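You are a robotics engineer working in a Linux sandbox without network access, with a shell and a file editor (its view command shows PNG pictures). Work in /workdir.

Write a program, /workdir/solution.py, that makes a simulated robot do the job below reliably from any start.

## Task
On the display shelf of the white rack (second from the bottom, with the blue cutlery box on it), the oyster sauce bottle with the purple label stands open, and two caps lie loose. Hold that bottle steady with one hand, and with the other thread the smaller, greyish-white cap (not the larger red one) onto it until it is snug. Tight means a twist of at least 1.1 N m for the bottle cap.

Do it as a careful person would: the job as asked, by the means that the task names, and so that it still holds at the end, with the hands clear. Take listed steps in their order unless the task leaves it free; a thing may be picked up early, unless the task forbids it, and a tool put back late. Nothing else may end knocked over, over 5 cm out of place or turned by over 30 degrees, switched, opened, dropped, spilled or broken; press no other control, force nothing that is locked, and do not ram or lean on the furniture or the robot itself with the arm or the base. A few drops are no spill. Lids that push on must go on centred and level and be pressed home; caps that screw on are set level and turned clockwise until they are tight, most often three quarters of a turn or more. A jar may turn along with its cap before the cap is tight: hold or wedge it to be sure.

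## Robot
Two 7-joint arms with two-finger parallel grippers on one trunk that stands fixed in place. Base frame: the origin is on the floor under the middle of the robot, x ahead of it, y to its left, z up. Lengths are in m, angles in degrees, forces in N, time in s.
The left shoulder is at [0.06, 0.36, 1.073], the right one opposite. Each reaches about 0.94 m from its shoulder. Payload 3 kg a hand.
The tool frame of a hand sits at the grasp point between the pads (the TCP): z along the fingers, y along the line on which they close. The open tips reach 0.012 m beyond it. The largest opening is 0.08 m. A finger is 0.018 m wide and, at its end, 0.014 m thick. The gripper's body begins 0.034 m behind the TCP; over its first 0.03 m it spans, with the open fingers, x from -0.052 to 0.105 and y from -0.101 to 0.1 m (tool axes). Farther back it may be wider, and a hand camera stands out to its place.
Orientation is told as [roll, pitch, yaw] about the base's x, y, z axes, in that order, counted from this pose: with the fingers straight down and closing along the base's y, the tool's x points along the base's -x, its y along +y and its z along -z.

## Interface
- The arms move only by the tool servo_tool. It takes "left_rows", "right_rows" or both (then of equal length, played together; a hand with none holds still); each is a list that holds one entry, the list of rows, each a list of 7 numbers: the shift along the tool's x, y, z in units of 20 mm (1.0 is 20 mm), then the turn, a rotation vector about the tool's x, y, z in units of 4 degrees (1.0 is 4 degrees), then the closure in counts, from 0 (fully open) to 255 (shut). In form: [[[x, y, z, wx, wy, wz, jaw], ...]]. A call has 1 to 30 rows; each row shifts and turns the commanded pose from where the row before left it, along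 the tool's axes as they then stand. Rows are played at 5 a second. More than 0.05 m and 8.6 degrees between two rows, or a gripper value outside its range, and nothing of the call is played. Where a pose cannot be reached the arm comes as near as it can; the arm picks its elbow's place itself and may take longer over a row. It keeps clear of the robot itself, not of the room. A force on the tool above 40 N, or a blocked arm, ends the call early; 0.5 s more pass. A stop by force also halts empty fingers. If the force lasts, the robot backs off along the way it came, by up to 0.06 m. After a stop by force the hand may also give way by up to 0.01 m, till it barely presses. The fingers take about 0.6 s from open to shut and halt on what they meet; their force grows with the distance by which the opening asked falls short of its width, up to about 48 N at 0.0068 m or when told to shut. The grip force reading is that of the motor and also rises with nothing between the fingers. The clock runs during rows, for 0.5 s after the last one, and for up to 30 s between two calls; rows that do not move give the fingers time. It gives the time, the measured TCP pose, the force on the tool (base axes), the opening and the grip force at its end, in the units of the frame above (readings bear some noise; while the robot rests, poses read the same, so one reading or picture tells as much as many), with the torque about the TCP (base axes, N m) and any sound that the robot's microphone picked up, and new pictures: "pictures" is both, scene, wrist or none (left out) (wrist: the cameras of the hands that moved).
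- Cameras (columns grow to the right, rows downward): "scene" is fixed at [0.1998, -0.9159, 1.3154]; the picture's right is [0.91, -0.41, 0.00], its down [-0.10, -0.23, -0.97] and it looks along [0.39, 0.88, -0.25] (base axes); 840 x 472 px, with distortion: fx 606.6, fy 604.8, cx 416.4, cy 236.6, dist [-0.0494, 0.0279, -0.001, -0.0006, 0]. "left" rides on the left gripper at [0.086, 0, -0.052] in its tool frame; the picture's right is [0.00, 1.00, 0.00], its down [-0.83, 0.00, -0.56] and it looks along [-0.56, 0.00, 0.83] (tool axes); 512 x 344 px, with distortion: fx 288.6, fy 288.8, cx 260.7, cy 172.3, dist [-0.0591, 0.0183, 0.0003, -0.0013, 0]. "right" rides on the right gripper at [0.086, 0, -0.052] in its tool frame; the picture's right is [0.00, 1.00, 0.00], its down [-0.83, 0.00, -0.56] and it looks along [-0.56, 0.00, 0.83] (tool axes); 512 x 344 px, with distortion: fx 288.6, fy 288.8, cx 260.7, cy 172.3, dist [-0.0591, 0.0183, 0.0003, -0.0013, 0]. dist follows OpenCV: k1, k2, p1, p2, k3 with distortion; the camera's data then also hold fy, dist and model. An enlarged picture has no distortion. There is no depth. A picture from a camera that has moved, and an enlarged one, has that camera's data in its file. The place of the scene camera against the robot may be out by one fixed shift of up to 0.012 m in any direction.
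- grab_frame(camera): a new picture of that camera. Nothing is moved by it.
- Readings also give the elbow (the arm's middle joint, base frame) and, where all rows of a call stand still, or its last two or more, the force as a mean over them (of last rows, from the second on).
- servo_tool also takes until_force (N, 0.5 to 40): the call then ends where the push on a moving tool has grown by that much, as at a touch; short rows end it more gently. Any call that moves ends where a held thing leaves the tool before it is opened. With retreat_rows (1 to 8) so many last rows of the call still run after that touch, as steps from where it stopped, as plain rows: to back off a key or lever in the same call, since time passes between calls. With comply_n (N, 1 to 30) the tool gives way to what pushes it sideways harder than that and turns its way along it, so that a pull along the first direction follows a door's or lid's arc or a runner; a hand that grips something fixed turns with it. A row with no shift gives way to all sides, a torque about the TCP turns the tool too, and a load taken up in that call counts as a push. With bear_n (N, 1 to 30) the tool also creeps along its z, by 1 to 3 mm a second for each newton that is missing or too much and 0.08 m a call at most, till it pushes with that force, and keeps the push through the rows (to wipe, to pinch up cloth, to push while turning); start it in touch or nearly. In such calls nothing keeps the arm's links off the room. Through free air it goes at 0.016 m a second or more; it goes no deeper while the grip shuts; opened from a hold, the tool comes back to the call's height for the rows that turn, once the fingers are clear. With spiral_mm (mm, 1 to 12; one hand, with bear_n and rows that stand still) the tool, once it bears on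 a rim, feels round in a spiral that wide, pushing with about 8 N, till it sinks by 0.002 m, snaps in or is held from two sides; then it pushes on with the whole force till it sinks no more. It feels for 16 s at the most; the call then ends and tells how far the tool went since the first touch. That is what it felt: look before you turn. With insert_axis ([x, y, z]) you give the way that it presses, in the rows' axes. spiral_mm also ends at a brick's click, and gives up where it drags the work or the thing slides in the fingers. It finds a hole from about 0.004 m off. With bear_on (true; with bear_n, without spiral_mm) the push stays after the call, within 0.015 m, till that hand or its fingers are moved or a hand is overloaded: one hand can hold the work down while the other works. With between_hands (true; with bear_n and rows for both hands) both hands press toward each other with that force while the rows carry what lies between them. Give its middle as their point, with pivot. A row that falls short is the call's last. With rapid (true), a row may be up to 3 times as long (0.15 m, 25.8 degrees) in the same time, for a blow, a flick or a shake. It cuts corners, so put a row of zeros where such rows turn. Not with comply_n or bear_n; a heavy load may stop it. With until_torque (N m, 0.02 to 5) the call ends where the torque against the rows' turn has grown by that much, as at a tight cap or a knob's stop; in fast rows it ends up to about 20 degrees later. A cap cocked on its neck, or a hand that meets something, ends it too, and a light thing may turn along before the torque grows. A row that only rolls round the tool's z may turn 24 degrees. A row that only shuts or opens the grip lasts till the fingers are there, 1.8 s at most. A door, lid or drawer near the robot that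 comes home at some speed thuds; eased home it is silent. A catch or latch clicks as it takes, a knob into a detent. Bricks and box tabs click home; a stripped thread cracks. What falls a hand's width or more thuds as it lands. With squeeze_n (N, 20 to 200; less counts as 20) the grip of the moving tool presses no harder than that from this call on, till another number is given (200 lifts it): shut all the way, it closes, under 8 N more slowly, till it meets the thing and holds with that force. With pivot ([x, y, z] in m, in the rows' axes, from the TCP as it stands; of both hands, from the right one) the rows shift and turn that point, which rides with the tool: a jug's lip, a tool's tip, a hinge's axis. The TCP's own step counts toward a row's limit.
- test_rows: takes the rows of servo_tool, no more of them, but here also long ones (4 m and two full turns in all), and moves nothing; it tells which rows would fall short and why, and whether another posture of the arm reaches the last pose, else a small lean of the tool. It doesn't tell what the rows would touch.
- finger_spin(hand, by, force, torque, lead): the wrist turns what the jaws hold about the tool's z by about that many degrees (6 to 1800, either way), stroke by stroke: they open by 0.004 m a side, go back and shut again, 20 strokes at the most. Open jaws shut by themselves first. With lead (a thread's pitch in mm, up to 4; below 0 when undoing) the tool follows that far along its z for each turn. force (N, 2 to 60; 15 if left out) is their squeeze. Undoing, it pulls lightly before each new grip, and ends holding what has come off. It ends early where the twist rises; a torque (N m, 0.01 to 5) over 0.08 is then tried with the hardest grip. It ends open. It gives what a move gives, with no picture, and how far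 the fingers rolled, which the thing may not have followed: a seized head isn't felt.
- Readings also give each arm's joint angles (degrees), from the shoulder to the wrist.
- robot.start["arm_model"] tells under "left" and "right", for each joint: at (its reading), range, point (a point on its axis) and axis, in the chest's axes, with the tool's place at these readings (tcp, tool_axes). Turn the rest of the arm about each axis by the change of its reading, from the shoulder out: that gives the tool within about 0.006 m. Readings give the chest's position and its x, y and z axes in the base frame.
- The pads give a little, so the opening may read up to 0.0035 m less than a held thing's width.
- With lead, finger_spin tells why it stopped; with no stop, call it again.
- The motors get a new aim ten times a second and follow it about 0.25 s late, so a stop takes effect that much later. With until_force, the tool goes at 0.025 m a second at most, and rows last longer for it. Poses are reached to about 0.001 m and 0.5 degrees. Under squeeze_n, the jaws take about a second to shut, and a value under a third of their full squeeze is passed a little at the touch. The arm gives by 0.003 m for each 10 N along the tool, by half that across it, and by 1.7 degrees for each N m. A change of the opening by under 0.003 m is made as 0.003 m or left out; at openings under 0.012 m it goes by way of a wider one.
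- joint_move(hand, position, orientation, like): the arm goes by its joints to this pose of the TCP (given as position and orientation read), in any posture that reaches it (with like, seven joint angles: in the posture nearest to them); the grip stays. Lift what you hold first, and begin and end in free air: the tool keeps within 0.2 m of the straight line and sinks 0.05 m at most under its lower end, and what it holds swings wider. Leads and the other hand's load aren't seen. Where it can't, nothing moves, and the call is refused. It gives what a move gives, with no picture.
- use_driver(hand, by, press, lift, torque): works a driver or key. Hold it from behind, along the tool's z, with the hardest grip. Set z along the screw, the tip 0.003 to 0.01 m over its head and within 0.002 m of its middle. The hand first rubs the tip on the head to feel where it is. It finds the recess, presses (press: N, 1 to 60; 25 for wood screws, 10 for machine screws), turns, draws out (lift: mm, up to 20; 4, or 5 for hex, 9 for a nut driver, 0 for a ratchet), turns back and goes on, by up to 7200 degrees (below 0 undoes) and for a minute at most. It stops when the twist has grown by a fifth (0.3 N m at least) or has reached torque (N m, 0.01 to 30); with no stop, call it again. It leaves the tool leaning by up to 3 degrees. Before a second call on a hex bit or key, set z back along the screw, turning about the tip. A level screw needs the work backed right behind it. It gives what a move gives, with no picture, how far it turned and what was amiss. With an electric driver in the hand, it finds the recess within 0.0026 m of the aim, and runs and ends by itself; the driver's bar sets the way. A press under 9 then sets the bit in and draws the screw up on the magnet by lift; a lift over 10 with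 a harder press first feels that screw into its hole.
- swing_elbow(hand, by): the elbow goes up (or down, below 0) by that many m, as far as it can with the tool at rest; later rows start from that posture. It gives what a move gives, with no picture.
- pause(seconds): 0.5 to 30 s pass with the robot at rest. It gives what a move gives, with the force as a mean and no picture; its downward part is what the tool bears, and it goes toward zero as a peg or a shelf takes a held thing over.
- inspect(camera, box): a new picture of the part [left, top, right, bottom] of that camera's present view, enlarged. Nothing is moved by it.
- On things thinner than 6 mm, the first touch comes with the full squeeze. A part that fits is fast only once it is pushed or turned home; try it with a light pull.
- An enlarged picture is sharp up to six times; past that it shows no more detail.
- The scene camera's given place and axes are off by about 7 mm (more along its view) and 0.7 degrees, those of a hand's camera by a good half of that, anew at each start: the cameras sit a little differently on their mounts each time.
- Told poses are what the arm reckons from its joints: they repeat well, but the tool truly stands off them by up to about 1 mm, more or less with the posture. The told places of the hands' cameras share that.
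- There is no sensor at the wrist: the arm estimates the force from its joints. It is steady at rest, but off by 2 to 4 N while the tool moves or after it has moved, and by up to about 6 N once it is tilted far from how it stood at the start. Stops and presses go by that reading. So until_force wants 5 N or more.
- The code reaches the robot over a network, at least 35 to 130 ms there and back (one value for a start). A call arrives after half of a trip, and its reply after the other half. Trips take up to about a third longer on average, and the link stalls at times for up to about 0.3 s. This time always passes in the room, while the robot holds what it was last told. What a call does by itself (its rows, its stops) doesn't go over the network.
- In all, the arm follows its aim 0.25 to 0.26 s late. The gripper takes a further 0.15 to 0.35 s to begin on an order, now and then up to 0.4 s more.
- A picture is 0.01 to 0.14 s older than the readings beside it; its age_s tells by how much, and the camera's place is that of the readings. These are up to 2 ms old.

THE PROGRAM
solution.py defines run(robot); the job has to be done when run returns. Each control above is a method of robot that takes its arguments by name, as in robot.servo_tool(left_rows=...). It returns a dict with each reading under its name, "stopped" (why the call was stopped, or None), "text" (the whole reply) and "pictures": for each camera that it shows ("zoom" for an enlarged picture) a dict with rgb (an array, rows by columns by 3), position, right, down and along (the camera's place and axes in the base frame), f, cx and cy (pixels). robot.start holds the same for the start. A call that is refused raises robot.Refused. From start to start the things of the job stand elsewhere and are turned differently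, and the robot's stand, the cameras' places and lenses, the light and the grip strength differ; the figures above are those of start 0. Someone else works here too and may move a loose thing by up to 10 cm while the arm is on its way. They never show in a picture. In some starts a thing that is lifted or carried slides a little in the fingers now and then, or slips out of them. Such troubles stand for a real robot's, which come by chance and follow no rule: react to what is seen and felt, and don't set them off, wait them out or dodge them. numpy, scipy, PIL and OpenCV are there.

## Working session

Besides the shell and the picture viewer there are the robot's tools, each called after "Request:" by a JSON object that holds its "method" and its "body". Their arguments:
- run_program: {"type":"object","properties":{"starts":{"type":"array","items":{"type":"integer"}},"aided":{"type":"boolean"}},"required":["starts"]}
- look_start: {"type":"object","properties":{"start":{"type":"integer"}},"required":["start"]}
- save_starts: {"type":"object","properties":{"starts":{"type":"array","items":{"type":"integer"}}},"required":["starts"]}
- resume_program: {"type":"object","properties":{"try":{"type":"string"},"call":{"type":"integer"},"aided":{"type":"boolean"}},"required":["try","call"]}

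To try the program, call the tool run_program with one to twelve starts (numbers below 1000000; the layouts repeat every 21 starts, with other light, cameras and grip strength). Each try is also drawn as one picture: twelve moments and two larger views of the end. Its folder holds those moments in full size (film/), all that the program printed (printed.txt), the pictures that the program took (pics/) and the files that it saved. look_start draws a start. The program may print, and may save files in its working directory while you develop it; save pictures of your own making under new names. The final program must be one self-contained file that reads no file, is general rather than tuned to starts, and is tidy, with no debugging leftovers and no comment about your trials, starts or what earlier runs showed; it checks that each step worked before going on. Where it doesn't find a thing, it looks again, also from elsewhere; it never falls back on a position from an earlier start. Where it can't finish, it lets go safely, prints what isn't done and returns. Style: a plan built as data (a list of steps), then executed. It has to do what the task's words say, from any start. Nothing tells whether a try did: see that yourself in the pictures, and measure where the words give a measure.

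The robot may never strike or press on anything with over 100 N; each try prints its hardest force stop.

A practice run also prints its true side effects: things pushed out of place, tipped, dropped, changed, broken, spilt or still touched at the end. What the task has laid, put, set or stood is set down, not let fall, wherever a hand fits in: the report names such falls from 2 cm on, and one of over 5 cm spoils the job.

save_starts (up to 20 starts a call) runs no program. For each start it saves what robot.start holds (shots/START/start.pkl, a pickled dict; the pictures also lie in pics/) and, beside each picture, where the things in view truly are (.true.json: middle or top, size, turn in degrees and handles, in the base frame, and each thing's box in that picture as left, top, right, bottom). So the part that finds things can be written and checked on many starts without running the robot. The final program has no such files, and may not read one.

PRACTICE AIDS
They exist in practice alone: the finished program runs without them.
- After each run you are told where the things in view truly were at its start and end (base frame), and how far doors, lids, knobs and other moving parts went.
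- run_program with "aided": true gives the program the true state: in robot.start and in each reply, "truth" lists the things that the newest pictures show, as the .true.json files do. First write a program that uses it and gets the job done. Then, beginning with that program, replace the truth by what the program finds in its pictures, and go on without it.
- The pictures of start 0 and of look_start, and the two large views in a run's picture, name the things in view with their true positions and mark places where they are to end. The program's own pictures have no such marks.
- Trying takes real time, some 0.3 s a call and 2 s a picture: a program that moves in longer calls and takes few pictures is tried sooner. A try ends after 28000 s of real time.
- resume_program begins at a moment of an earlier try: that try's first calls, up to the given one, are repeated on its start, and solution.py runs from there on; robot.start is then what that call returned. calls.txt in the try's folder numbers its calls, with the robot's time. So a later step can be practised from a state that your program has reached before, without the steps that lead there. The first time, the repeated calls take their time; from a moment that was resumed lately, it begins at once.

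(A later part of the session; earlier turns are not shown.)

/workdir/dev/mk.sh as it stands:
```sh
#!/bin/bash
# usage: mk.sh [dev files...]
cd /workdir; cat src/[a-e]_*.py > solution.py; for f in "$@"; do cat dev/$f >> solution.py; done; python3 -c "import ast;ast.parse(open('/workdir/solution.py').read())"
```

Request:
{"method": "run_program", "body": {"starts": [228,229,230,231,232,233,234]}}

```text
start 228: the program ran to its end; ended at 531 s after 347 calls; force stops 0; side effects: none; picture: runs/055_start228/film.png
truly, at the start (base frame, m): oyster sauce bottle middle [0.872, -0.081, 0.89], turned -180.0 degrees; magnetic price tag middle [0.497, -0.19, 1.215], turned -90.0 degrees; magnetic price tag middle [0.497, 0.164, 1.215], turned -90.0 degrees; sugar jar middle [0.589, -0.191, 1.283], turned -88.0 degrees; magnetic price tag middle [0.497, -0.004, 1.215], turned -90.0 degrees; magnetic price tag middle [0.497, -0.308, 1.215], turned -90.0 degrees; oyster sauce bottle middle [0.583, -0.071, 1.326], turned -89.0 degrees; magnetic price tag middle [0.497, 0.282, 1.215], turned -90.0 degrees; msg seasoning jar middle [0.583, -0.308, 1.307], turned -85.0 degrees; oyster sauce bottle middle [0.586, 0.042, 1.326], turned -100.0 degrees; magnetic price tag middle [0.497, 0.4, 1.215], turned -90.0 degrees; magnetic price tag middle [0.497, -0.426, 1.215], turned -90.0 degrees; rice vinegar bottle middle [0.584, 0.16, 1.357], turned -77.0 degrees; msg seasoning jar middle [0.693, -0.31, 1.307], turned -91.0 degrees; bamboo salt jar middle [0.583, -0.423, 1.29], turned -77.0 degrees; dark soy sauce bottle middle [0.588, 0.285, 1.357], turned -89.0 degrees
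truly, at the end (base frame, m): oyster sauce bottle middle [0.874, -0.079, 0.89], turned -176.0 degrees; magnetic price tag middle [0.497, 0.282, 1.215], turned -90.0 degrees; magnetic price tag middle [0.497, 0.202, 0.772], turned -90.0 degrees; magnetic price tag middle [0.497, 0.164, 1.215], turned -90.0 degrees; display cutlery box lid middle [0.686, 0.426, 0.868], turned to -0.0 degrees (shut 0.0, open 110.0); cutlery box middle [0.686, 0.426, 0.831], turned -85.0 degrees; magnetic price tag middle [0.497, -0.004, 1.215], turned -90.0 degrees; dark soy sauce bottle middle [0.588, 0.285, 1.357], turned -89.0 degrees; light soy sauce bottle middle [0.585, 0.396, 1.357], turned -77.0 degrees; rice vinegar bottle middle [0.584, 0.16, 1.357], turned -77.0 degrees
truly, parts that move: display cutlery box lid turns from 0 (shut) to 110 (open) degrees: -0 at the start, -0 to -0 on the way, -0 at the end; display carton flap turns from 0 (shut) to 170 (open) degrees: -0 at the start, -0 to -0 on the way, -0 at the end
Could not pick up the cap: stopped in row 2 (right hand): the held thing left the tool; the commanded pose is now the measured one
The cap took a twist of 1.29 N m.
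The cap is tight and the bottle stands in its place.

start 229: the program ran to its end; ended at 648 s after 433 calls; force stops 0; side effects: none; picture: runs/055_start229/film.png
truly, at the start (base frame, m): oyster sauce bottle middle [0.934, -0.132, 0.89], turned 59.0 degrees; magnetic price tag middle [0.547, 0.15, 1.215], turned -90.0 degrees; magnetic price tag middle [0.547, -0.254, 1.215], turned -90.0 degrees; magnetic price tag middle [0.547, 0.032, 1.215], turned -90.0 degrees; light soy sauce bottle middle [0.635, 0.146, 1.357], turned -77.0 degrees; magnetic price tag middle [0.547, -0.44, 1.215], turned -90.0 degrees; oyster sauce bottle middle [0.636, -0.208, 1.326], turned -100.0 degrees; oyster sauce bottle middle [0.633, -0.321, 1.326], turned -89.0 degrees; dark soy sauce bottle middle [0.638, 0.035, 1.357], turned -89.0 degrees; sugar jar middle [0.639, -0.441, 1.283], turned -88.0 degrees; jar lid middle [0.639, -0.441, 1.324], turned -88.0 degrees; oyster sauce bottle middle [0.745, -0.204, 1.326], turned -90.0 degrees; sugar jar middle [0.748, -0.438, 1.283], turned -90.0 degrees; jar lid middle [0.748, -0.438, 1.324], turned -90.0 degrees; display cutlery box lid middle [0.736, 0.176, 0.868], turned to -0.0 degrees (shut 0.0, open 110.0); jar lid middle [0.62, -0.35, 0.81], turned -90.0 degrees
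truly, at the end (base frame, m): oyster sauce bottle middle [0.937, -0.135, 0.89], turned 52.0 degrees; magnetic price tag middle [0.547, -0.086, 1.215], turned -90.0 degrees; magnetic price tag middle [0.547, -0.048, 0.772], turned -90.0 degrees; display cutlery box lid middle [0.736, 0.176, 0.868], turned to -0.0 degrees (shut 0.0, open 110.0); cutlery box middle [0.736, 0.176, 0.831], turned -85.0 degrees
truly, parts that move: display cutlery box lid turns from 0 (shut) to 110 (open) degrees: -0 at the start, -0 to -0 on the way, -0 at the end; display carton flap turns from 0 (shut) to 170 (open) degrees: -0 at the start, -0 to -0 on the way, -0 at the end
Could not bring the bottle out: the way of the right arm is not clear
The cap took a twist of 1.41 N m.
The cap is tight and the bottle stands in its place.

start 230: the program ran to its end; ended at 121 s after 73 calls; force stops 0; side effects: oyster tipped; spilled 16 ml or g; oyster was pushed out of place; oyster was dropped, not set down; something was spilt; picture: runs/055_start230/film.png
truly, at the start (base frame, m): oyster sauce bottle middle [0.738, -0.029, 0.89], turned -27.0 degrees; magnetic price tag middle [0.697, 0.2, 1.215], turned -90.0 degrees; magnetic price tag middle [0.697, -0.204, 1.215], turned -90.0 degrees; magnetic price tag middle [0.697, 0.082, 1.215], turned -90.0 degrees; magnetic price tag middle [0.697, -0.036, 1.215], turned -90.0 degrees; light soy sauce bottle middle [0.785, 0.196, 1.357], turned -77.0 degrees; oyster sauce bottle middle [0.783, -0.271, 1.326], turned -89.0 degrees; dark soy sauce bottle middle [0.788, 0.085, 1.357], turned -89.0 degrees; oyster sauce bottle middle [0.786, -0.158, 1.326], turned -100.0 degrees; sugar jar middle [0.789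, -0.391, 1.283], turned -88.0 degrees; jar lid middle [0.789, -0.391, 1.324], turned -88.0 degrees; rice vinegar bottle middle [0.784, -0.04, 1.357], turned -77.0 degrees; light soy sauce bottle middle [0.896, 0.203, 1.357], turned -93.0 degrees; msg seasoning jar middle [0.783, -0.508, 1.307], turned -85.0 degrees; dark soy sauce bottle middle [0.895, 0.079, 1.357], turned -92.0 degrees; jar lid middle [0.77, -0.3, 0.81], turned -90.0 degrees
truly, at the end (base frame, m): magnetic price tag middle [0.697, 0.002, 0.772], turned -90.0 degrees; bottle cap middle [0.82, -0.02, 0.807], turned -90.0 degrees; magnetic price tag middle [0.697, -0.036, 1.215], turned -90.0 degrees; magnetic price tag middle [0.697, 0.082, 1.215], turned -90.0 degrees; magnetic price tag middle [0.697, 0.2, 1.215], turned -90.0 degrees; magnetic price tag middle [0.697, -0.204, 1.215], turned -90.0 degrees; display cutlery box lid middle [0.886, 0.226, 0.868], turned to -0.0 degrees (shut 0.0, open 110.0); magnetic price tag middle [0.697, -0.282, 0.762], turned -90.0 degrees; cutlery box middle [0.886, 0.226, 0.831], turned -85.0 degrees
truly, parts that move: display cutlery box lid turns from 0 (shut) to 110 (open) degrees: -0 at the start, -0 to -0 on the way, -0 at the end
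Could not bring the bottle out: the bottle slipped from the fingers
Not done: bring the bottle out; hold the bottle steady; find the cap; pick up the cap; set the cap on the bottle; run the cap down its thread; tighten the cap

start 231: the program ran to its end; ended at 468 s after 303 calls; force stops 0; side effects: none; picture: runs/055_start231/film.png
truly, at the start (base frame, m): oyster sauce bottle middle [0.799, 0.056, 0.89], turned 28.0 degrees; magnetic price tag middle [0.747, -0.34, 1.215], turned -90.0 degrees; magnetic price tag middle [0.747, 0.25, 1.215], turned -90.0 degrees; magnetic price tag middle [0.747, -0.154, 1.215], turned -90.0 degrees; magnetic price tag middle [0.747, 0.132, 1.215], turned -90.0 degrees; magnetic price tag middle [0.747, -0.458, 1.215], turned -90.0 degrees; sugar jar middle [0.839, -0.341, 1.283], turned -88.0 degrees; magnetic price tag middle [0.747, 0.014, 1.215], turned -90.0 degrees; oyster sauce bottle middle [0.833, -0.221, 1.326], turned -89.0 degrees; light soy sauce bottle middle [0.835, 0.246, 1.357], turned -77.0 degrees; dark soy sauce bottle middle [0.838, 0.135, 1.357], turned -89.0 degrees; oyster sauce bottle middle [0.836, -0.108, 1.326], turned -100.0 degrees; msg seasoning jar middle [0.833, -0.458, 1.307], turned -85.0 degrees; magnetic price tag middle [0.747, -0.576, 1.215], turned -90.0 degrees; rice vinegar bottle middle [0.834, 0.01, 1.357], turned -77.0 degrees; bamboo salt jar middle [0.833, -0.573, 1.29], turned -77.0 degrees
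truly, at the end (base frame, m): oyster sauce bottle middle [0.799, 0.05, 0.89], turned 28.0 degrees; bottle cap middle [0.799, 0.05, 0.977], turned -162.0 degrees; magnetic price tag middle [0.747, 0.052, 0.772], turned -90.0 degrees; magnetic price tag middle [0.747, -0.232, 0.762], turned -90.0 degrees; magnetic price tag middle [0.747, 0.014, 1.215], turned -90.0 degrees; magnetic price tag middle [0.747, 0.132, 1.215], turned -90.0 degrees; jar lid middle [0.82, -0.25, 0.81], turned -90.0 degrees; magnetic price tag middle [0.747, -0.154, 1.215], turned -90.0 degrees; magnetic price tag middle [0.747, 0.25, 1.215], turned -90.0 degrees; display cutlery box lid middle [0.936, 0.276, 0.868], turned to -0.0 degrees (shut 0.0, open 110.0); jar lid middle [0.9, -0.376, 0.888], turned -92.0 degrees; cutlery box middle [0.936, 0.276, 0.831], turned -85.0 degrees; sugar jar middle [0.9, -0.376, 0.847], turned -92.0 degrees; magnetic price tag middle [0.747, -0.34, 1.215], turned -90.0 degrees; rice vinegar bottle middle [0.834, 0.01, 1.357], turned -77.0 degrees; oyster sauce bottle middle [0.836, -0.108, 1.326], turned -100.0 degrees
truly, parts that move: display cutlery box lid turns from 0 (shut) to 110 (open) degrees: -0 at the start, -0 to -0 on the way, -0 at the end
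Could not pick up the cap: stopped in row 1 (left hand): the held thing left the tool; the commanded pose is now the measured one
The cap took a twist of 1.25 N m.
The cap is tight and the bottle stands in its place.

start 232: the program ran to its end; ended at 457 s after 312 calls; force stops 0; side effects: none; picture: runs/055_start232/film.png
truly, at the start (base frame, m): oyster sauce bottle middle [0.801, 0.036, 0.89], turned 138.0 degrees; magnetic price tag middle [0.547, -0.154, 1.215], turned -90.0 degrees; magnetic price tag middle [0.547, 0.25, 1.215], turned -90.0 degrees; magnetic price tag middle [0.547, -0.34, 1.215], turned -90.0 degrees; oyster sauce bottle middle [0.636, -0.108, 1.326], turned -100.0 degrees; oyster sauce bottle middle [0.633, -0.221, 1.326], turned -89.0 degrees; sugar jar middle [0.639, -0.341, 1.283], turned -88.0 degrees; rice vinegar bottle middle [0.634, 0.01, 1.357], turned -77.0 degrees; oyster sauce bottle middle [0.745, -0.104, 1.326], turned -90.0 degrees; magnetic price tag middle [0.547, -0.458, 1.215], turned -90.0 degrees; dark soy sauce bottle middle [0.745, 0.129, 1.357], turned -92.0 degrees; rice vinegar bottle middle [0.742, 0.011, 1.357], turned -87.0 degrees; magnetic price tag middle [0.547, 0.052, 0.772], turned -90.0 degrees; jar lid middle [0.62, -0.25, 0.81], turned -90.0 degrees; display cutlery box lid middle [0.736, 0.276, 0.868], turned to -0.0 degrees (shut 0.0, open 110.0); magnetic price tag middle [0.547, -0.232, 0.762], turned -90.0 degrees
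truly, at the end (base frame, m): oyster sauce bottle middle [0.807, 0.034, 0.89], turned 132.0 degrees; magnetic price tag middle [0.547, 0.132, 1.215], turned -90.0 degrees; magnetic price tag middle [0.547, 0.014, 1.215], turned -90.0 degrees; magnetic price tag middle [0.547, 0.25, 1.215], turned -90.0 degrees; magnetic price tag middle [0.547, 0.052, 0.772], turned -90.0 degrees; magnetic price tag middle [0.547, -0.154, 1.215], turned -90.0 degrees; dark soy sauce bottle middle [0.638, 0.135, 1.357], turned -89.0 degrees; display cutlery box lid middle [0.736, 0.276, 0.868], turned to -0.0 degrees (shut 0.0, open 110.0); rice vinegar bottle middle [0.634, 0.01, 1.357], turned -77.0 degrees; cutlery box middle [0.736, 0.276, 0.831], turned -85.0 degrees; light soy sauce bottle middle [0.635, 0.246, 1.357], turned -77.0 degrees; oyster sauce bottle middle [0.636, -0.108, 1.326], turned -100.0 degrees; dark soy sauce bottle middle [0.745, 0.129, 1.357], turned -92.0 degrees; bottle cap middle [0.807, 0.034, 0.977], turned -11.0 degrees; rice vinegar bottle middle [0.742, 0.011, 1.357], turned -87.0 degrees
truly, parts that move: display cutlery box lid turns from 0 (shut) to 110 (open) degrees: -0 at the start, -0 to -0 on the way, -0 at the end; display carton flap turns from 0 (shut) to 170 (open) degrees: -0 at the start, -0 to -0 on the way, -0 at the end
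The cap took a twist of 1.32 N m.
The cap is tight and the bottle stands in its place.

start 233: the program ran to its end; ended at 540 s after 341 calls; force stops 0; side effects: none; picture: runs/055_start233/film.png
truly, at the start (base frame, m): oyster sauce bottle middle [0.456, -0.51, 0.89], turned -31.0 degrees; magnetic price tag middle [0.384, -0.531, 1.215], turned -135.0 degrees; magnetic price tag middle [0.503, -0.412, 1.215], turned -135.0 degrees; magnetic price tag middle [0.253, -0.663, 1.215], turned -135.0 degrees; oyster sauce bottle middle [0.48, -0.561, 1.326], turned -145.0 degrees; magnetic price tag middle [0.586, -0.329, 1.215], turned -135.0 degrees; oyster sauce bottle middle [0.398, -0.639, 1.326], turned -134.0 degrees; rice vinegar bottle middle [0.562, -0.476, 1.357], turned -122.0 degrees; sugar jar middle [0.316, -0.728, 1.283], turned -133.0 degrees; magnetic price tag middle [0.169, -0.746, 1.215], turned -135.0 degrees; oyster sauce bottle middle [0.559, -0.636, 1.326], turned -135.0 degrees; magnetic price tag middle [0.67, -0.245, 1.215], turned -135.0 degrees; dark soy sauce bottle middle [0.652, -0.391, 1.357], turned -134.0 degrees; jar lid middle [0.368, -0.65, 0.81], turned -135.0 degrees; magnetic price tag middle [0.329, -0.586, 0.762], turned -135.0 degrees; magnetic price tag middle [0.53, -0.385, 0.772], turned -135.0 degrees
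truly, at the end (base frame, m): oyster sauce bottle middle [0.458, -0.506, 0.89], turned -24.0 degrees; bottle cap middle [0.458, -0.506, 0.977], turned -93.0 degrees; magnetic price tag middle [0.503, -0.412, 1.215], turned -135.0 degrees; magnetic price tag middle [0.53, -0.385, 0.772], turned -135.0 degrees; magnetic price tag middle [0.384, -0.531, 1.215], turned -135.0 degrees; magnetic price tag middle [0.257, -0.659, 1.214], turned -135.0 degrees; oyster sauce bottle middle [0.48, -0.561, 1.326], turned -145.0 degrees; light soy sauce bottle middle [0.53, -0.719, 0.831], turned 105.0 degrees; rice vinegar bottle middle [0.562, -0.476, 1.357], turned -122.0 degrees; oyster sauce bottle middle [0.398, -0.639, 1.326], turned -134.0 degrees; bottle cap middle [0.639, -0.689, 0.831], turned 105.0 degrees; dark soy sauce bottle middle [0.652, -0.391, 1.357], turned -134.0 degrees; oyster sauce bottle middle [0.559, -0.636, 1.326], turned -135.0 degrees; sugar jar middle [0.316, -0.728, 1.283], turned -133.0 degrees
truly, parts that move: display cutlery box lid turns from 0 (shut) to 110 (open) degrees: -0 at the start, -0 to -0 on the way, -0 at the end; display carton flap turns from 0 (shut) to 170 (open) degrees: -0 at the start, -0 to -0 on the way, -0 at the end
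Could not bring the bottle out: stopped in row 21 (right hand): the arm was blocked (forearm on something outside); the commanded pose is now the measured one
The cap took a twist of 1.37 N m.
The cap is tight and the bottle stands in its place.

start 234: the program ran to its end; ended at 439 s after 290 calls; force stops 0; side effects: none; picture: runs/055_start234/film.png
truly, at the start (base frame, m): oyster sauce bottle middle [0.896, -0.035, 0.89], turned 60.0 degrees; magnetic price tag middle [0.697, -0.304, 1.215], turned -90.0 degrees; magnetic price tag middle [0.697, -0.136, 1.215], turned -90.0 degrees; oyster sauce bottle middle [0.786, -0.258, 1.326], turned -100.0 degrees; magnetic price tag middle [0.697, 0.1, 1.215], turned -90.0 degrees; magnetic price tag middle [0.697, -0.49, 1.215], turned -90.0 degrees; oyster sauce bottle middle [0.783, -0.371, 1.326], turned -89.0 degrees; magnetic price tag middle [0.697, -0.018, 1.215], turned -90.0 degrees; sugar jar middle [0.788, -0.491, 1.283], turned -88.0 degrees; oyster sauce bottle middle [0.895, -0.254, 1.326], turned -90.0 degrees; light soy sauce bottle middle [0.785, 0.096, 1.357], turned -77.0 degrees; jar lid middle [0.77, -0.4, 0.81], turned -90.0 degrees; jar lid middle [0.85, -0.526, 0.888], turned -92.0 degrees; magnetic price tag middle [0.697, -0.382, 0.762], turned -90.0 degrees
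truly, at the end (base frame, m): oyster sauce bottle middle [0.898, -0.035, 0.89], turned 33.0 degrees; magnetic price tag middle [0.697, -0.098, 0.772], turned -90.0 degrees; magnetic price tag middle [0.697, -0.018, 1.215], turned -90.0 degrees; magnetic price tag middle [0.697, -0.136, 1.215], turned -90.0 degrees; bottle cap middle [0.898, -0.035, 0.977], turned -126.0 degrees; magnetic price tag middle [0.697, 0.1, 1.215], turned -90.0 degrees; display cutlery box lid middle [0.886, 0.125, 0.868], turned to -0.0 degrees (shut 0.0, open 110.0); cutlery box middle [0.886, 0.126, 0.831], turned -86.0 degrees; magnetic price tag middle [0.697, -0.304, 1.215], turned -90.0 degrees; dark soy sauce bottle middle [0.788, -0.016, 1.357], turned -89.0 degrees; rice vinegar bottle middle [0.784, -0.14, 1.357], turned -77.0 degrees; light soy sauce bottle middle [0.785, 0.096, 1.357], turned -77.0 degrees; oyster sauce bottle middle [0.786, -0.258, 1.326], turned -100.0 degrees
truly, parts that move: display cutlery box lid turns from 0 (shut) to 110 (open) degrees: -0 at the start, -0 to -0 on the way, -0 at the end
The cap took a twist of 1.55 N m.
The cap is tight and the bottle stands in its place.
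```

View /workdir/runs/055_start230/film.png

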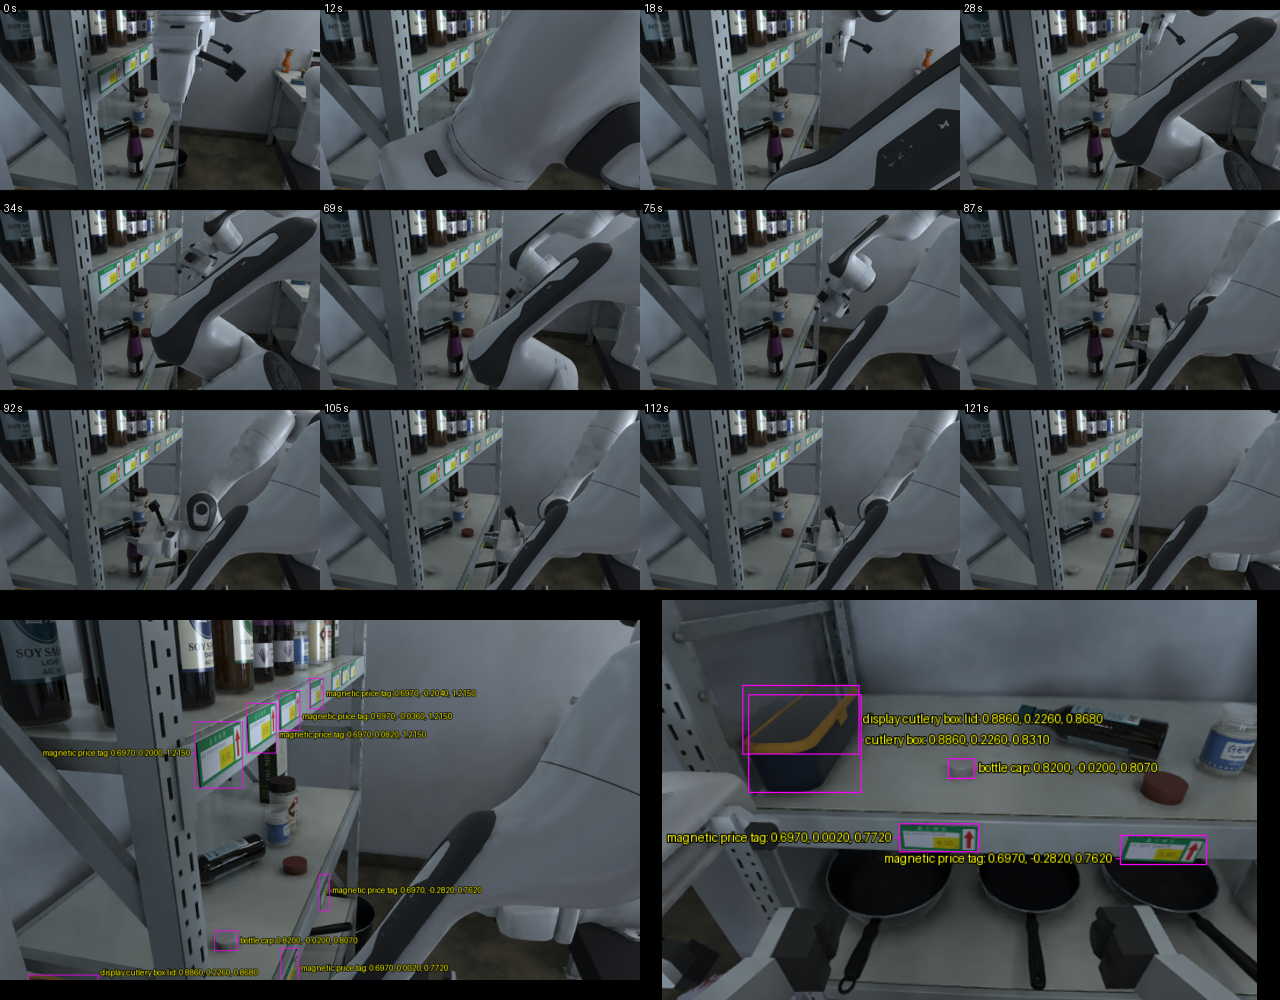

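```bash
cd /workdir && tail -22 runs/055_start230/calls.txt; ls runs/055_start230/pics | tail; cat dev/exp15.py; cat dev/lg.sh dev/lg2.sh; cat dev/slide.py | head -40
```

```text
52 87.9 s grab_frame
53 89.2 s servo_tool
54 89.4 s grab_frame
55 90.5 s servo_tool
56 92.0 s servo_tool
57 94.4 s servo_tool
58 95.8 s servo_tool
59 97.5 s servo_tool
60 98.9 s servo_tool
61 100.1 s servo_tool
62 101.7 s pause
63 105.2 s servo_tool
64 106.6 s servo_tool
65 108.4 s servo_tool
66 110.2 s servo_tool
67 112.5 s servo_tool
68 114.5 s servo_tool
69 114.6 s grab_frame
70 116.3 s pause
71 117.7 s servo_tool
72 119.5 s servo_tool
73 120.6 s servo_tool
042_right.json
042_right.png
044_right.json
044_right.png
063_right.json
063_right.png
065_right.json
065_right.png
084_right.json
084_right.png

def run(robot):
    s=robot.start
    print({k:s[k] for k in s if k.startswith(('left_p','left_o','left_j','left_c','right_j','clock','stopped'))})
    print(s['text'][:300])
#!/bin/bash
# usage: lg.sh run from-pattern nlines
sed 's/ *\([][]\) */\1/g; s/  */ /g; s/stopped in row/ST/; s/ hand): the/)/' /workdir/runs/$1/log.txt | awk -v p="$2" -v n=${3:-40} '$0~p{on=1} on&&k<n{print; k++}' | cut -c1-${4:-215}
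#!/bin/bash
# usage: lg2.sh run first last : compact lines of calls first..last
sed 's/ *\([][]\) */\1/g; s/  */ /g; s/stopped in row/ST/; s/ hand): the/)/; s/Tz [^ ]* q7 [^ ]*//' /workdir/runs/$1/log.txt | awk -v a=$2 -v b=$3 '$2~/^t[0-9]+$/{n=$1} n>=a&&n<=b{print}' | grep -v "cpu\|steer" | cut -c1-${4:-190}
import re,sys,glob,numpy as np
pat=re.compile(r'^ *(\d+) t(\d+) (\S+) (.)(.*?) \[(.*?)\] gap (\S+)/(\S+) g(\d+).* b (\(.*?\)|None) c (\(.*?\)|None)(.*)')
for run in sorted(sum([glob.glob('runs/'+a) for a in sys.argv[1:]],[])):
    try: L=open(run+'/log.txt').read().split('\n')
    except: continue
    step=''; last={}; ev=[]; touches=[]
    for l in L:
        if l.startswith('=='): step=l[3:]
        m=pat.search(l)
        if not m: continue
        p=np.array(m[6].split(),float); gap=float(m[7]); b=eval(m[10]); c=eval(m[11]); h=m[4]
        for name,t,lo,hi,steps in(('cap',c,.033,.042,('pick','upright','set the')),('neck',b,.027,.042,('bring the bottle','stand','take the bottle')),('body',b,.046,.057,('',))):
            if t and lo<gap<hi and int(m[9])>12 and any(s in step for s in steps) and t[2]<8:
                d=(t[0][2]-p[2])*1000
                k=(name,h)
                if k in last and 2.2<abs(d-last[k])<40: ev.append('%s#%s %.0f->%.0f'%(name,m[1],last[k],d))
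                last[k]=d
        if 'set the cap' in step and 'until_force' in m[5] and b and c: touches.append('%.0f'%((b[0][2]+.0905-(c[0][2]-.007))*1000))
    print(run[5:],ev,' '.join(touches))
```

```bash
cd /workdir && dev/mk.sh trace.py
```

```text
(no output)
```

Request:
{"method": "run_program", "body": {"starts": [230,233,229], "aided": true}}

```text
start 230: the program ran to its end; ended at 549 s after 340 calls; force stops 0; side effects: none; picture: runs/056_start230/film.png
truly, at the start (base frame, m): oyster sauce bottle middle [0.738, -0.029, 0.89], turned -27.0 degrees; magnetic price tag middle [0.697, 0.2, 1.215], turned -90.0 degrees; magnetic price tag middle [0.697, -0.204, 1.215], turned -90.0 degrees; magnetic price tag middle [0.697, 0.082, 1.215], turned -90.0 degrees; magnetic price tag middle [0.697, -0.036, 1.215], turned -90.0 degrees; light soy sauce bottle middle [0.785, 0.196, 1.357], turned -77.0 degrees; oyster sauce bottle middle [0.783, -0.271, 1.326], turned -89.0 degrees; dark soy sauce bottle middle [0.788, 0.085, 1.357], turned -89.0 degrees; oyster sauce bottle middle [0.786, -0.158, 1.326], turned -100.0 degrees; sugar jar middle [0.789, -0.391, 1.283], turned -88.0 degrees; jar lid middle [0.789, -0.391, 1.324], turned -88.0 degrees; rice vinegar bottle middle [0.784, -0.04, 1.357], turned -77.0 degrees; light soy sauce bottle middle [0.896, 0.203, 1.357], turned -93.0 degrees; msg seasoning jar middle [0.783, -0.508, 1.307], turned -85.0 degrees; dark soy sauce bottle middle [0.895, 0.079, 1.357], turned -92.0 degrees; jar lid middle [0.77, -0.3, 0.81], turned -90.0 degrees
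truly, at the end (base frame, m): oyster sauce bottle middle [0.703, -0.025, 0.89], turned -33.0 degrees; bottle cap middle [0.701, -0.025, 0.977], turned 1.0 degrees; magnetic price tag middle [0.697, 0.002, 0.772], turned -90.0 degrees; magnetic price tag middle [0.697, -0.036, 1.215], turned -90.0 degrees; magnetic price tag middle [0.697, 0.082, 1.215], turned -90.0 degrees; magnetic price tag middle [0.697, -0.204, 1.215], turned -90.0 degrees; magnetic price tag middle [0.697, 0.2, 1.215], turned -90.0 degrees; magnetic price tag middle [0.697, -0.282, 0.762], turned -90.0 degrees; jar lid middle [0.77, -0.3, 0.81], turned -90.0 degrees; display cutlery box lid middle [0.886, 0.226, 0.868], turned to -0.0 degrees (shut 0.0, open 110.0); cutlery box middle [0.886, 0.226, 0.831], turned -85.0 degrees; rice vinegar bottle middle [0.784, -0.04, 1.357], turned -77.0 degrees; oyster sauce bottle middle [0.786, -0.158, 1.326], turned -100.0 degrees; dark soy sauce bottle middle [0.788, 0.085, 1.357], turned -89.0 degrees
truly, parts that move: display cutlery box lid turns from 0 (shut) to 110 (open) degrees: -0 at the start, -0 to -0 on the way, -0 at the end
Could not bring the bottle out: stopped in row 4 (right hand): the held thing left the tool; the commanded pose is now the measured one
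The cap took a twist of 1.38 N m.
The cap is tight and the bottle stands in its place.

start 233: the program ran to its end; ended at 118 s after 72 calls; force stops 0; side effects: oyster tipped; spilled 17 ml or g; oyster was pushed out of place; something was spilt; picture: runs/056_start233/film.png
truly, at the start (base frame, m): oyster sauce bottle middle [0.456, -0.51, 0.89], turned -31.0 degrees; magnetic price tag middle [0.384, -0.531, 1.215], turned -135.0 degrees; magnetic price tag middle [0.503, -0.412, 1.215], turned -135.0 degrees; magnetic price tag middle [0.253, -0.663, 1.215], turned -135.0 degrees; oyster sauce bottle middle [0.48, -0.561, 1.326], turned -145.0 degrees; magnetic price tag middle [0.586, -0.329, 1.215], turned -135.0 degrees; oyster sauce bottle middle [0.398, -0.639, 1.326], turned -134.0 degrees; rice vinegar bottle middle [0.562, -0.476, 1.357], turned -122.0 degrees; sugar jar middle [0.316, -0.728, 1.283], turned -133.0 degrees; magnetic price tag middle [0.169, -0.746, 1.215], turned -135.0 degrees; oyster sauce bottle middle [0.559, -0.636, 1.326], turned -135.0 degrees; magnetic price tag middle [0.67, -0.245, 1.215], turned -135.0 degrees; dark soy sauce bottle middle [0.652, -0.391, 1.357], turned -134.0 degrees; jar lid middle [0.368, -0.65, 0.81], turned -135.0 degrees; magnetic price tag middle [0.329, -0.586, 0.762], turned -135.0 degrees; magnetic price tag middle [0.53, -0.385, 0.772], turned -135.0 degrees
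truly, at the end (base frame, m): oyster sauce bottle middle [0.612, -0.424, 0.828], turned -126.0 degrees; jar lid middle [0.368, -0.65, 0.81], turned -135.0 degrees; magnetic price tag middle [0.329, -0.586, 0.762], turned -135.0 degrees; magnetic price tag middle [0.384, -0.531, 1.215], turned -135.0 degrees; magnetic price tag middle [0.53, -0.385, 0.772], turned -135.0 degrees; light soy sauce bottle middle [0.53, -0.719, 0.831], turned 105.0 degrees; magnetic price tag middle [0.503, -0.412, 1.215], turned -135.0 degrees; magnetic price tag middle [0.253, -0.663, 1.215], turned -135.0 degrees; bottle cap middle [0.639, -0.689, 0.831], turned 105.0 degrees; bottle cap middle [0.677, -0.433, 0.807], turned -135.0 degrees; oyster sauce bottle middle [0.48, -0.561, 1.326], turned -145.0 degrees; oyster sauce bottle middle [0.398, -0.639, 1.326], turned -134.0 degrees; magnetic price tag middle [0.67, -0.245, 1.215], turned -135.0 degrees; sugar jar middle [0.316, -0.728, 1.283], turned -133.0 degrees; magnetic price tag middle [0.586, -0.329, 1.215], turned -135.0 degrees; magnetic price tag middle [0.169, -0.746, 1.215], turned -135.0 degrees
truly, parts that move: display cutlery box lid turns from 0 (shut) to 110 (open) degrees: -0 at the start, -0 to -0 on the way, -0 at the end; display carton flap turns from 0 (shut) to 170 (open) degrees: -0 at the start, -0 to -0 on the way, -0 at the end
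Could not bring the bottle out: the bottle slipped from the fingers
Could not let go of the cap: the right hand fell short of its aim
Not done: bring the bottle out; hold the bottle steady; find the cap; pick up the cap; set the cap on the bottle; run the cap down its thread; tighten the cap; let go of the cap; hold the bottle upright; take the bottle back; stand the bottle back; make sure that the bottle is in its place

start 229: the program ran to its end; ended at 604 s after 422 calls; force stops 0; side effects: none; picture: runs/056_start229/film.png
truly, at the start (base frame, m): oyster sauce bottle middle [0.934, -0.132, 0.89], turned 59.0 degrees; magnetic price tag middle [0.547, 0.15, 1.215], turned -90.0 degrees; magnetic price tag middle [0.547, -0.254, 1.215], turned -90.0 degrees; magnetic price tag middle [0.547, 0.032, 1.215], turned -90.0 degrees; light soy sauce bottle middle [0.635, 0.146, 1.357], turned -77.0 degrees; magnetic price tag middle [0.547, -0.44, 1.215], turned -90.0 degrees; oyster sauce bottle middle [0.636, -0.208, 1.326], turned -100.0 degrees; oyster sauce bottle middle [0.633, -0.321, 1.326], turned -89.0 degrees; dark soy sauce bottle middle [0.638, 0.035, 1.357], turned -89.0 degrees; sugar jar middle [0.639, -0.441, 1.283], turned -88.0 degrees; jar lid middle [0.639, -0.441, 1.324], turned -88.0 degrees; oyster sauce bottle middle [0.745, -0.204, 1.326], turned -90.0 degrees; sugar jar middle [0.748, -0.438, 1.283], turned -90.0 degrees; jar lid middle [0.748, -0.438, 1.324], turned -90.0 degrees; display cutlery box lid middle [0.736, 0.176, 0.868], turned to -0.0 degrees (shut 0.0, open 110.0); jar lid middle [0.62, -0.35, 0.81], turned -90.0 degrees
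truly, at the end (base frame, m): oyster sauce bottle middle [0.937, -0.134, 0.89], turned 49.0 degrees; magnetic price tag middle [0.547, 0.15, 1.215], turned -90.0 degrees; magnetic price tag middle [0.547, 0.032, 1.215], turned -90.0 degrees; magnetic price tag middle [0.547, -0.086, 1.215], turned -90.0 degrees; light soy sauce bottle middle [0.635, 0.146, 1.357], turned -77.0 degrees; dark soy sauce bottle middle [0.638, 0.035, 1.357], turned -89.0 degrees; magnetic price tag middle [0.547, -0.048, 0.772], turned -90.0 degrees; display cutlery box lid middle [0.736, 0.176, 0.868], turned to -0.0 degrees (shut 0.0, open 110.0); cutlery box middle [0.736, 0.176, 0.831], turned -85.0 degrees; light soy sauce bottle middle [0.746, 0.153, 1.357], turned -93.0 degrees
truly, parts that move: display cutlery box lid turns from 0 (shut) to 110 (open) degrees: -0 at the start, -0 to -0 on the way, -0 at the end; display carton flap turns from 0 (shut) to 170 (open) degrees: -0 at the start, -0 to -0 on the way, -0 at the end
The cap took a twist of 1.18 N m.
The cap is tight and the bottle stands in its place.
```

```bash
cd /workdir && dev/lg.sh 056_start230 "== reach" 62 230
```

```text
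== reach for the bottle
 49 t89 servo r[0.638 -0.0116 0.9717]gap 0.0800/0.0800 g0 F[0.4 0.8 0.7]Tz 0.12/-0.25 q7 -52 sc 2.26 b ([0.738, -0.029, 0.89], -27.0, 0) c ([0.82, -0.02, 0.807], -90.0, 0) 
 50 t89 grab_ r[0.638 -0.0116 0.9717]gap 0.0800/0.0800 g0 F[0.4 0.8 0.7]Tz 0.12/-0.25 q7 -52 sc 2.26 b ([0.738, -0.029, 0.89], -27.0, 0) c ([0.82, -0.02, 0.807], -90.0, 0) 
 find_bottle[0.7398 -0.0285 0.8]
 51 t91 servo r[0.687 -0.0209 0.9721]gap 0.0800/0.0800 g0 F[-1.5 1.6 -2.2]Tz 0.16/-0.16 q7 -56 sc 1.94 b ([0.738, -0.029, 0.89], -27.0, 0) c ([0.82, -0.02, 0.807], -90.0, 0) 
 52 t91 grab_ r[0.687 -0.0209 0.9721]gap 0.0800/0.0800 g0 F[-1.5 1.6 -2.2]Tz 0.16/-0.16 q7 -56 sc 1.94 b ([0.738, -0.029, 0.89], -27.0, 0) c ([0.82, -0.02, 0.807], -90.0, 0) 
 find_bottle[0.7404 -0.0293 0.8]
 53 t92 servo r[0.6985 -0.0218 0.9711]gap 0.0800/0.0800 g0 F[-0.7 2.5 -0.9]Tz 0.10/-0.21 q7 -57 sc 1.93 b ([0.738, -0.029, 0.89], -27.0, 0) c ([0.82, -0.02, 0.807], -90.0, 0) 
 54 t94 servo r[0.7379 -0.0284 0.9723]gap 0.0800/0.0800 g0 F[0.1 1.2 -1.4]Tz 0.22/-0.20 q7 -61 sc 1.93 b ([0.738, -0.029, 0.89], -27.0, 0) c ([0.82, -0.02, 0.807], -90.0, 0) 
 foot[0.7404 -0.0293 0.8]
 cpu 0.3 rss 308 MB
== bring the bottle out
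 55 t96 servo r{'squeeze_n': 200}[0.7382 -0.0288 0.9721]gap 0.0322/0.0800 g37 F[0.2 0.9 -1.5]Tz 0.23/-0.23 q7 -60 sc 1.92 b ([0.738, -0.029, 0.891], -27.0, 0) c ([0.82, -0.02, 0.807], -90.0, 0) 
 56 t97 servo r[0.7375 -0.0291 0.9859]gap 0.0322/0.0800 g37 F[2. 2.1 -5.9]Tz -0.03/-0.22 q7 -63 sc 1.56 b ([0.737, -0.029, 0.904], -27.0, 0) c ([0.82, -0.02, 0.807], -90.0, 0) 
 57 t99 servo r[0.6935 -0.0203 0.9876]gap 0.0313/0.0800 g37 F[0.2 1.3 -1.]Tz 0.22/-0.22 q7 -59 sc 1.55 b ([0.699, -0.022, 0.891], -29.0, 2) c ([0.82, -0.02, 0.807], -90.0, 0) 
 58 t100 servo r[0.7106 -0.0244 1.001]gap 0.0000/0.0800 g28 F[-1.2 1.5 -2.1]Tz 0.11/-0.20 q7 -64 sc 1.20 b ([0.701, -0.027, 0.89], -31.0, 1) c ([0.82, -0.02, 0.807], -90.0, 0) ST 4 (right) held thing left the tool; the comma
!! TROUBLE ST 4 (right) held thing left the tool; the commanded pose is now the measured one
 cpu 0.0 rss 308 MB
 59 t102 pause r{'seconds': 1}[0.7105 -0.0243 1.001]gap 0.0000/0.0800 g29 F[-0.4 1.2 -2.2]Tz 0.08/-0.21 q7 -63 sc 1.17 b ([0.701, -0.027, 0.89], -31.0, 1) c ([0.82, -0.02, 0.807], -90.0, 0) 
 60 t104 servo r[0.7105 -0.0243 1.001]gap 0.0800/0.0800 g0 F[-0.4 1.1 -2.2]Tz 0.08/-0.21 q7 -63 sc 1.17 b ([0.701, -0.027, 0.89], -31.0, 1) c ([0.82, -0.02, 0.807], -90.0, 0) 
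== find the bottle and the cap
 61 t106 servo r[0.612 -0.006 1.0016]gap 0.0800/0.0800 g0 F[0.1 0.4 -3.3]Tz 0.19/-0.16 q7 -56 sc 2.40 b ([0.701, -0.027, 0.89], -31.0, 1) c ([0.82, -0.02, 0.807], -90.0, 0) 
 62 t107 servo r[0.5733 0. 1.0005]gap 0.0800/0.0800 g0 F[2.2 0.9 -2.4]Tz 0.07/-0.19 q7 -54 sc 2.14 b ([0.701, -0.027, 0.89], -31.0, 1) c ([0.82, -0.02, 0.807], -90.0, 0) 
 63 t108 joint r[0.6166 -0.0234 1.0774]gap 0.0800/0.0800 g0 F[-0.6 -0.5 -4.5]Tz 0.23/-0.35 q7 -24 sc 1.27 qdev 2 b ([0.701, -0.027, 0.89], -31.0, 1) c ([0.82, -0.02, 0.807], -90.0, 0) 
 64 t110 joint r[0.6201 -0.0338 1.1356]gap 0.0800/0.0800 g0 F[0.7 1.7 -1.7]Tz -0.18/-0.34 q7 5 sc 0.98 qdev 1 b ([0.701, -0.027, 0.89], -31.0, 1) c ([0.82, -0.02, 0.807], -90.0, 0) 
 65 t111 joint r[0.5958 -0.0102 1.1996]gap 0.0800/0.0800 g0 F[0.9 -0.7 -1.7]Tz -0.05/-0.18 q7 35 sc 1.59 qdev 4 b ([0.701, -0.027, 0.89], -31.0, 1) c ([0.82, -0.02, 0.807], -90.0, 0) 
 66 t111 grab_ r[0.5958 -0.0102 1.1996]gap 0.0800/0.0800 g0 F[0.9 -0.7 -1.7]Tz -0.05/-0.18 q7 35 sc 1.59 b ([0.701, -0.027, 0.89], -31.0, 1) c ([0.82, -0.02, 0.807], -90.0, 0) 
 67 t113 joint r[0.5956 -0.1403 1.2]gap 0.0800/0.0800 g0 F[1.1 2.6 0.1]Tz 0.00/-0.44 q7 25 sc 1.76 qdev 0 b ([0.701, -0.027, 0.89], -31.0, 1) c ([0.82, -0.02, 0.807], -90.0, 0) 
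 68 t113 grab_ r[0.5956 -0.1403 1.2]gap 0.0800/0.0800 g0 F[1.1 2.6 0.1]Tz 0.00/-0.44 q7 25 sc 1.76 b ([0.701, -0.027, 0.89], -31.0, 1) c ([0.82, -0.02, 0.807], -90.0, 0) 
 69 t115 joint r[0.6057 -0.2461 1.2007]gap 0.0800/0.0800 g0 F[-0.6 1.5 0.8]Tz 0.09/-0.33 q7 10 sc 1.49 qdev 0 b ([0.701, -0.027, 0.89], -31.0, 1) c ([0.82, -0.02, 0.807], -90.0, 0) 
 70 t116 joint r[0.5963 -0.3495 1.2003]gap 0.0800/0.0800 g0 F[-1.3 3.8 -1.4]Tz -0.18/-0.34 q7 -5 sc 1.75 qdev 1 b ([0.701, -0.027, 0.89], -31.0, 1) c ([0.82, -0.02, 0.807], -90.0, 0) 
 71 t116 grab_ r[0.5963 -0.3495 1.2003]gap 0.0800/0.0800 g0 F[-1.3 3.8 -1.4]Tz -0.18/-0.34 q7 -5 sc 1.75 b ([0.701, -0.027, 0.89], -31.0, 1) c ([0.82, -0.02, 0.807], -90.0, 0) 
 72 t119 joint r[0.6015 -0.3365 1.1084]gap 0.0800/0.0800 g0 F[-0.1 0.7 0.5]Tz 0.07/-0.38 q7 -20 sc 1.66 qdev 0 b ([0.701, -0.027, 0.89], -31.0, 1) c ([0.82, -0.02, 0.807], -90.0, 0) 
 73 t120 joint r[0.5869 -0.3511 1.017]gap 0.0800/0.0800 g0 F[-0.4 2.2 -0.8]Tz 0.18/-0.38 q7 -36 sc 2.62 qdev 5 b ([0.701, -0.027, 0.89], -31.0, 1) c ([0.82, -0.02, 0.807], -90.0, 0) 
 74 t122 joint r[0.6131 -0.3518 1.0142]gap 0.0800/0.0800 g0 F[-0.2 1.7 0.2]Tz 0.08/-0.38 q7 -64 sc 2.78 qdev 3 b ([0.701, -0.027, 0.89], -31.0, 1) c None 
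 75 t123 joint r[0.6255 -0.3631 0.9989]gap 0.0800/0.0800 g0 F[-0.7 0. -1.5]Tz 0.31/-0.40 q7 -90 sc 2.83 qdev 6 b ([0.701, -0.027, 0.89], -31.0, 1) c None 
 76 t125 joint r[0.6186 -0.375 0.9691]gap 0.0800/0.0800 g0 F[2.3 2.7 1.5]Tz 0.19/-0.43 q7 -117 sc 2.57 qdev 8 b ([0.701, -0.027, 0.89], -31.0, 1) c ([0.82, -0.02, 0.807], -90.0, 0) 
 77 t126 joint r[0.5957 -0.3697 0.9298]gap 0.0800/0.0800 g0 F[0.1 1.2 -0.4]Tz 0.13/-0.47 q7 -145 sc 1.72 qdev 1 b ([0.701, -0.027, 0.89], -31.0, 1) c ([0.82, -0.02, 0.807], -90.0, 0) 
 78 t126 grab_ r[0.5957 -0.3697 0.9298]gap 0.0800/0.0800 g0 F[0.1 1.2 -0.4]Tz 0.13/-0.47 q7 -145 sc 1.72 b ([0.701, -0.027, 0.89], -31.0, 1) c ([0.82, -0.02, 0.807], -90.0, 0) 
 79 t128 joint r[0.6136 -0.2794 0.9036]gap 0.0800/0.0800 g0 F[-0.7 0.9 -0.7]Tz 0.03/-0.42 q7 -128 sc 1.66 qdev 0 b ([0.701, -0.027, 0.89], -31.0, 1) c ([0.82, -0.02, 0.807], -90.0, 0) 
 80 t130 joint r[0.6175 -0.1765 0.9012]gap 0.0800/0.0800 g0 F[-0.2 1.2 -0.5]Tz -0.01/-0.49 q7 -104 sc 1.87 qdev 7 b ([0.701, -0.027, 0.89], -31.0, 1) c ([0.82, -0.02, 0.807], -90.0, 0) 
 81 t131 joint r[0.5962 -0.0508 0.9301]gap 0.0800/0.0800 g0 F[-0.5 2.2 -1.5]Tz 0.07/-0.42 q7 -92 sc 1.18 qdev 3 b ([0.701, -0.027, 0.89], -31.0, 1) c ([0.82, -0.02, 0.807], -90.0, 0) 
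 82 t131 grab_ r[0.5962 -0.0508 0.9301]gap 0.0800/0.0800 g0 F[-0.5 2.2 -1.5]Tz 0.07/-0.42 q7 -92 sc 1.18 b ([0.701, -0.027, 0.89], -31.0, 1) c ([0.82, -0.02, 0.807], -90.0, 0) 
 83 t133 joint r[0.596 -0.2612 0.9296]gap 0.0800/0.0800 g0 F[1.9 2.1 -1.]Tz 0.04/-0.48 q7 -112 sc 2.38 qdev 3 b ([0.701, -0.027, 0.89], -31.0, 1) c ([0.82, -0.02, 0.807], -90.0, 0) 
 84 t133 grab_ r[0.596 -0.2612 0.9296]gap 0.0800/0.0800 g0 F[1.9 2.1 -1.]Tz 0.04/-0.48 q7 -112 sc 2.38 b ([0.701, -0.027, 0.89], -31.0, 1) c ([0.82, -0.02, 0.807], -90.0, 0) 
 85 t135 joint l[0.4689 0.0889 0.926]gap 0.0800/0.0800 g0 F[1.9 -0.2 -0.5]Tz -0.41/0.17 q7 -140 sc 1.81 qdev 2 b ([0.701, -0.027, 0.89], -31.0, 1) c ([0.82, -0.02, 0.807], -90.0, 0) 
 86 t136 joint l[0.4653 0.0919 0.9478]gap 0.0800/0.0800 g0 F[0.8 -1.5 -0.9]Tz -0.41/0.08 q7 -114 sc 1.87 qdev 1 b ([0.701, -0.027, 0.89], -31.0, 1) c ([0.82, -0.02, 0.807], -90.0, 0) 
 87 t138 joint l[0.4752 0.1072 0.9702]gap 0.0800/0.0800 g0 F[2.7 0.4 0.3]Tz -0.54/0.11 q7 -89 sc 1.99 qdev 2 b ([0.701, -0.027, 0.89], -31.0, 1) c ([0.82, -0.02, 0.807], -90.0, 0) 
 88 t139 joint l[0.4984 0.1293 1.0017]gap 0.0800/0.0800 g0 F[-0.5 -1. 1.1]Tz -0.25/0.11 q7 -63 sc 1.62 qdev 4 b ([0.701, -0.027, 0.89], -31.0, 1) c ([0.82, -0.02, 0.807], -90.0, 0) 
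 89 t141 joint l[0.5317 0.1526 1.0489]gap 0.0800/0.0800 g0 F[0.2 0.1 -1.1]Tz -0.25/0.24 q7 -36 sc 1.61 qdev 5 b ([0.701, -0.027, 0.89], -31.0, 1) c ([0.82, -0.02, 0.807], -90.0, 0) 
 90 t142 joint l[0.5671 0.1742 1.1145]gap 0.0800/0.0800 g0 F[-0.3 0.8 -0.9]Tz -0.06/0.11 q7 -10 sc 2.09 qdev 4 b ([0.701, -0.027, 0.89], -31.0, 1) c ([0.82, -0.02, 0.807], -90.0, 0) 
 91 t144 joint l[0.5964 0.1907 1.2003]gap 0.0800/0.0800 g0 F[0.2 -1.9 0.4]Tz -0.07/0.09 q7 15 sc 1.75 qdev 2 b ([0.701, -0.027, 0.89], -31.0, 1) c None 
 92 t144 grab_ l[0.5964 0.1907 1.2003]gap 0.0800/0.0800 g0 F[0.2 -1.9 0.4]Tz -0.07/0.09 q7 15 sc 1.75 b ([0.701, -0.027, 0.89], -31.0, 1) c None 
 93 t145 joint l[0.5963 0.3203 1.1999]gap 0.0800/0.0800 g0 F[0. -1. 0.2]Tz -0.03/0.17 q7 -5 sc 1.75 qdev 0 b ([0.701, -0.027, 0.89], -31.0, 1) c ([0.82, -0.02, 0.807], -90.0, 0) 
 94 t145 grab_ l[0.5963 0.3203 1.1999]gap 0.0800/0.0800 g0 F[0. -1. 0.2]Tz -0.03/0.17 q7 -5 sc 1.75 b ([0.701, -0.027, 0.89], -31.0, 1) c ([0.82, -0.02, 0.807], -90.0, 0) 
 95 t147 joint l[0.5957 0.4503 1.1997]gap 0.0800/0.0800 g0 F[0.1 -1.5 0.8]Tz -0.35/0.16 q7 -25 sc 1.77 qdev 1 b ([0.701, -0.027, 0.89], -31.0, 1) c ([0.82, -0.02, 0.807], -90.0, 0) 
 96 t147 grab_ l[0.5957 0.4503 1.1997]gap 0.0800/0.0800 g0 F[0.1 -1.5 0.8]Tz -0.35/0.16 q7 -25 sc 1.77 b ([0.701, -0.027, 0.89], -31.0, 1) c ([0.82, -0.02, 0.807], -90.0, 0) 
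 97 t149 joint l[0.6038 0.4507 1.0755]gap 0.0800/0.0800 g0 F[0.3 -1.1 1.6]Tz -0.08/0.19 q7 -54 sc 1.74 qdev 2 b ([0.701, -0.027, 0.89], -31.0, 1) c ([0.82, -0.02, 0.807], -90.0, 0) 
 98 t150 joint l[0.6225 0.4598 1.0406]gap 0.0800/0.0800 g0 F[0. -2.1 1.8]Tz -0.21/0.19 q7 -77 sc 1.30 qdev 4 b ([0.701, -0.027, 0.89], -31.0, 1) c ([0.82, -0.02, 0.807], -90.0, 0) 
 99 t152 joint l[0.6223 0.4848 0.9913]gap 0.0800/0.0800 g0 F[0.4 -1.8 1.9]Tz -0.22/0.17 q7 -101 sc 1.36 qdev 8 b ([0.701, -0.027, 0.89], -31.0, 1) c ([0.82, -0.02, 0.807], -90.0, 0) 
100 t153 joint l[0.5961 0.5101 0.93]gap 0.0800/0.0800 g0 F[-0.2 -1.6 1.8]Tz -0.28/0.21 q7 -125 sc 2.02 qdev 1 b ([0.701, -0.027, 0.89], -31.0, 1) c ([0.82, -0.02, 0.807], -90.0, 0) 
101 t153 grab_ l[0.5961 0.5101 0.93]gap 0.0800/0.0800 g0 F[-0.2 -1.6 1.8]Tz -0.28/0.21 q7 -125 sc 2.02 b ([0.701, -0.027, 0.89], -31.0, 1) c ([0.82, -0.02, 0.807], -90.0, 0) 
```

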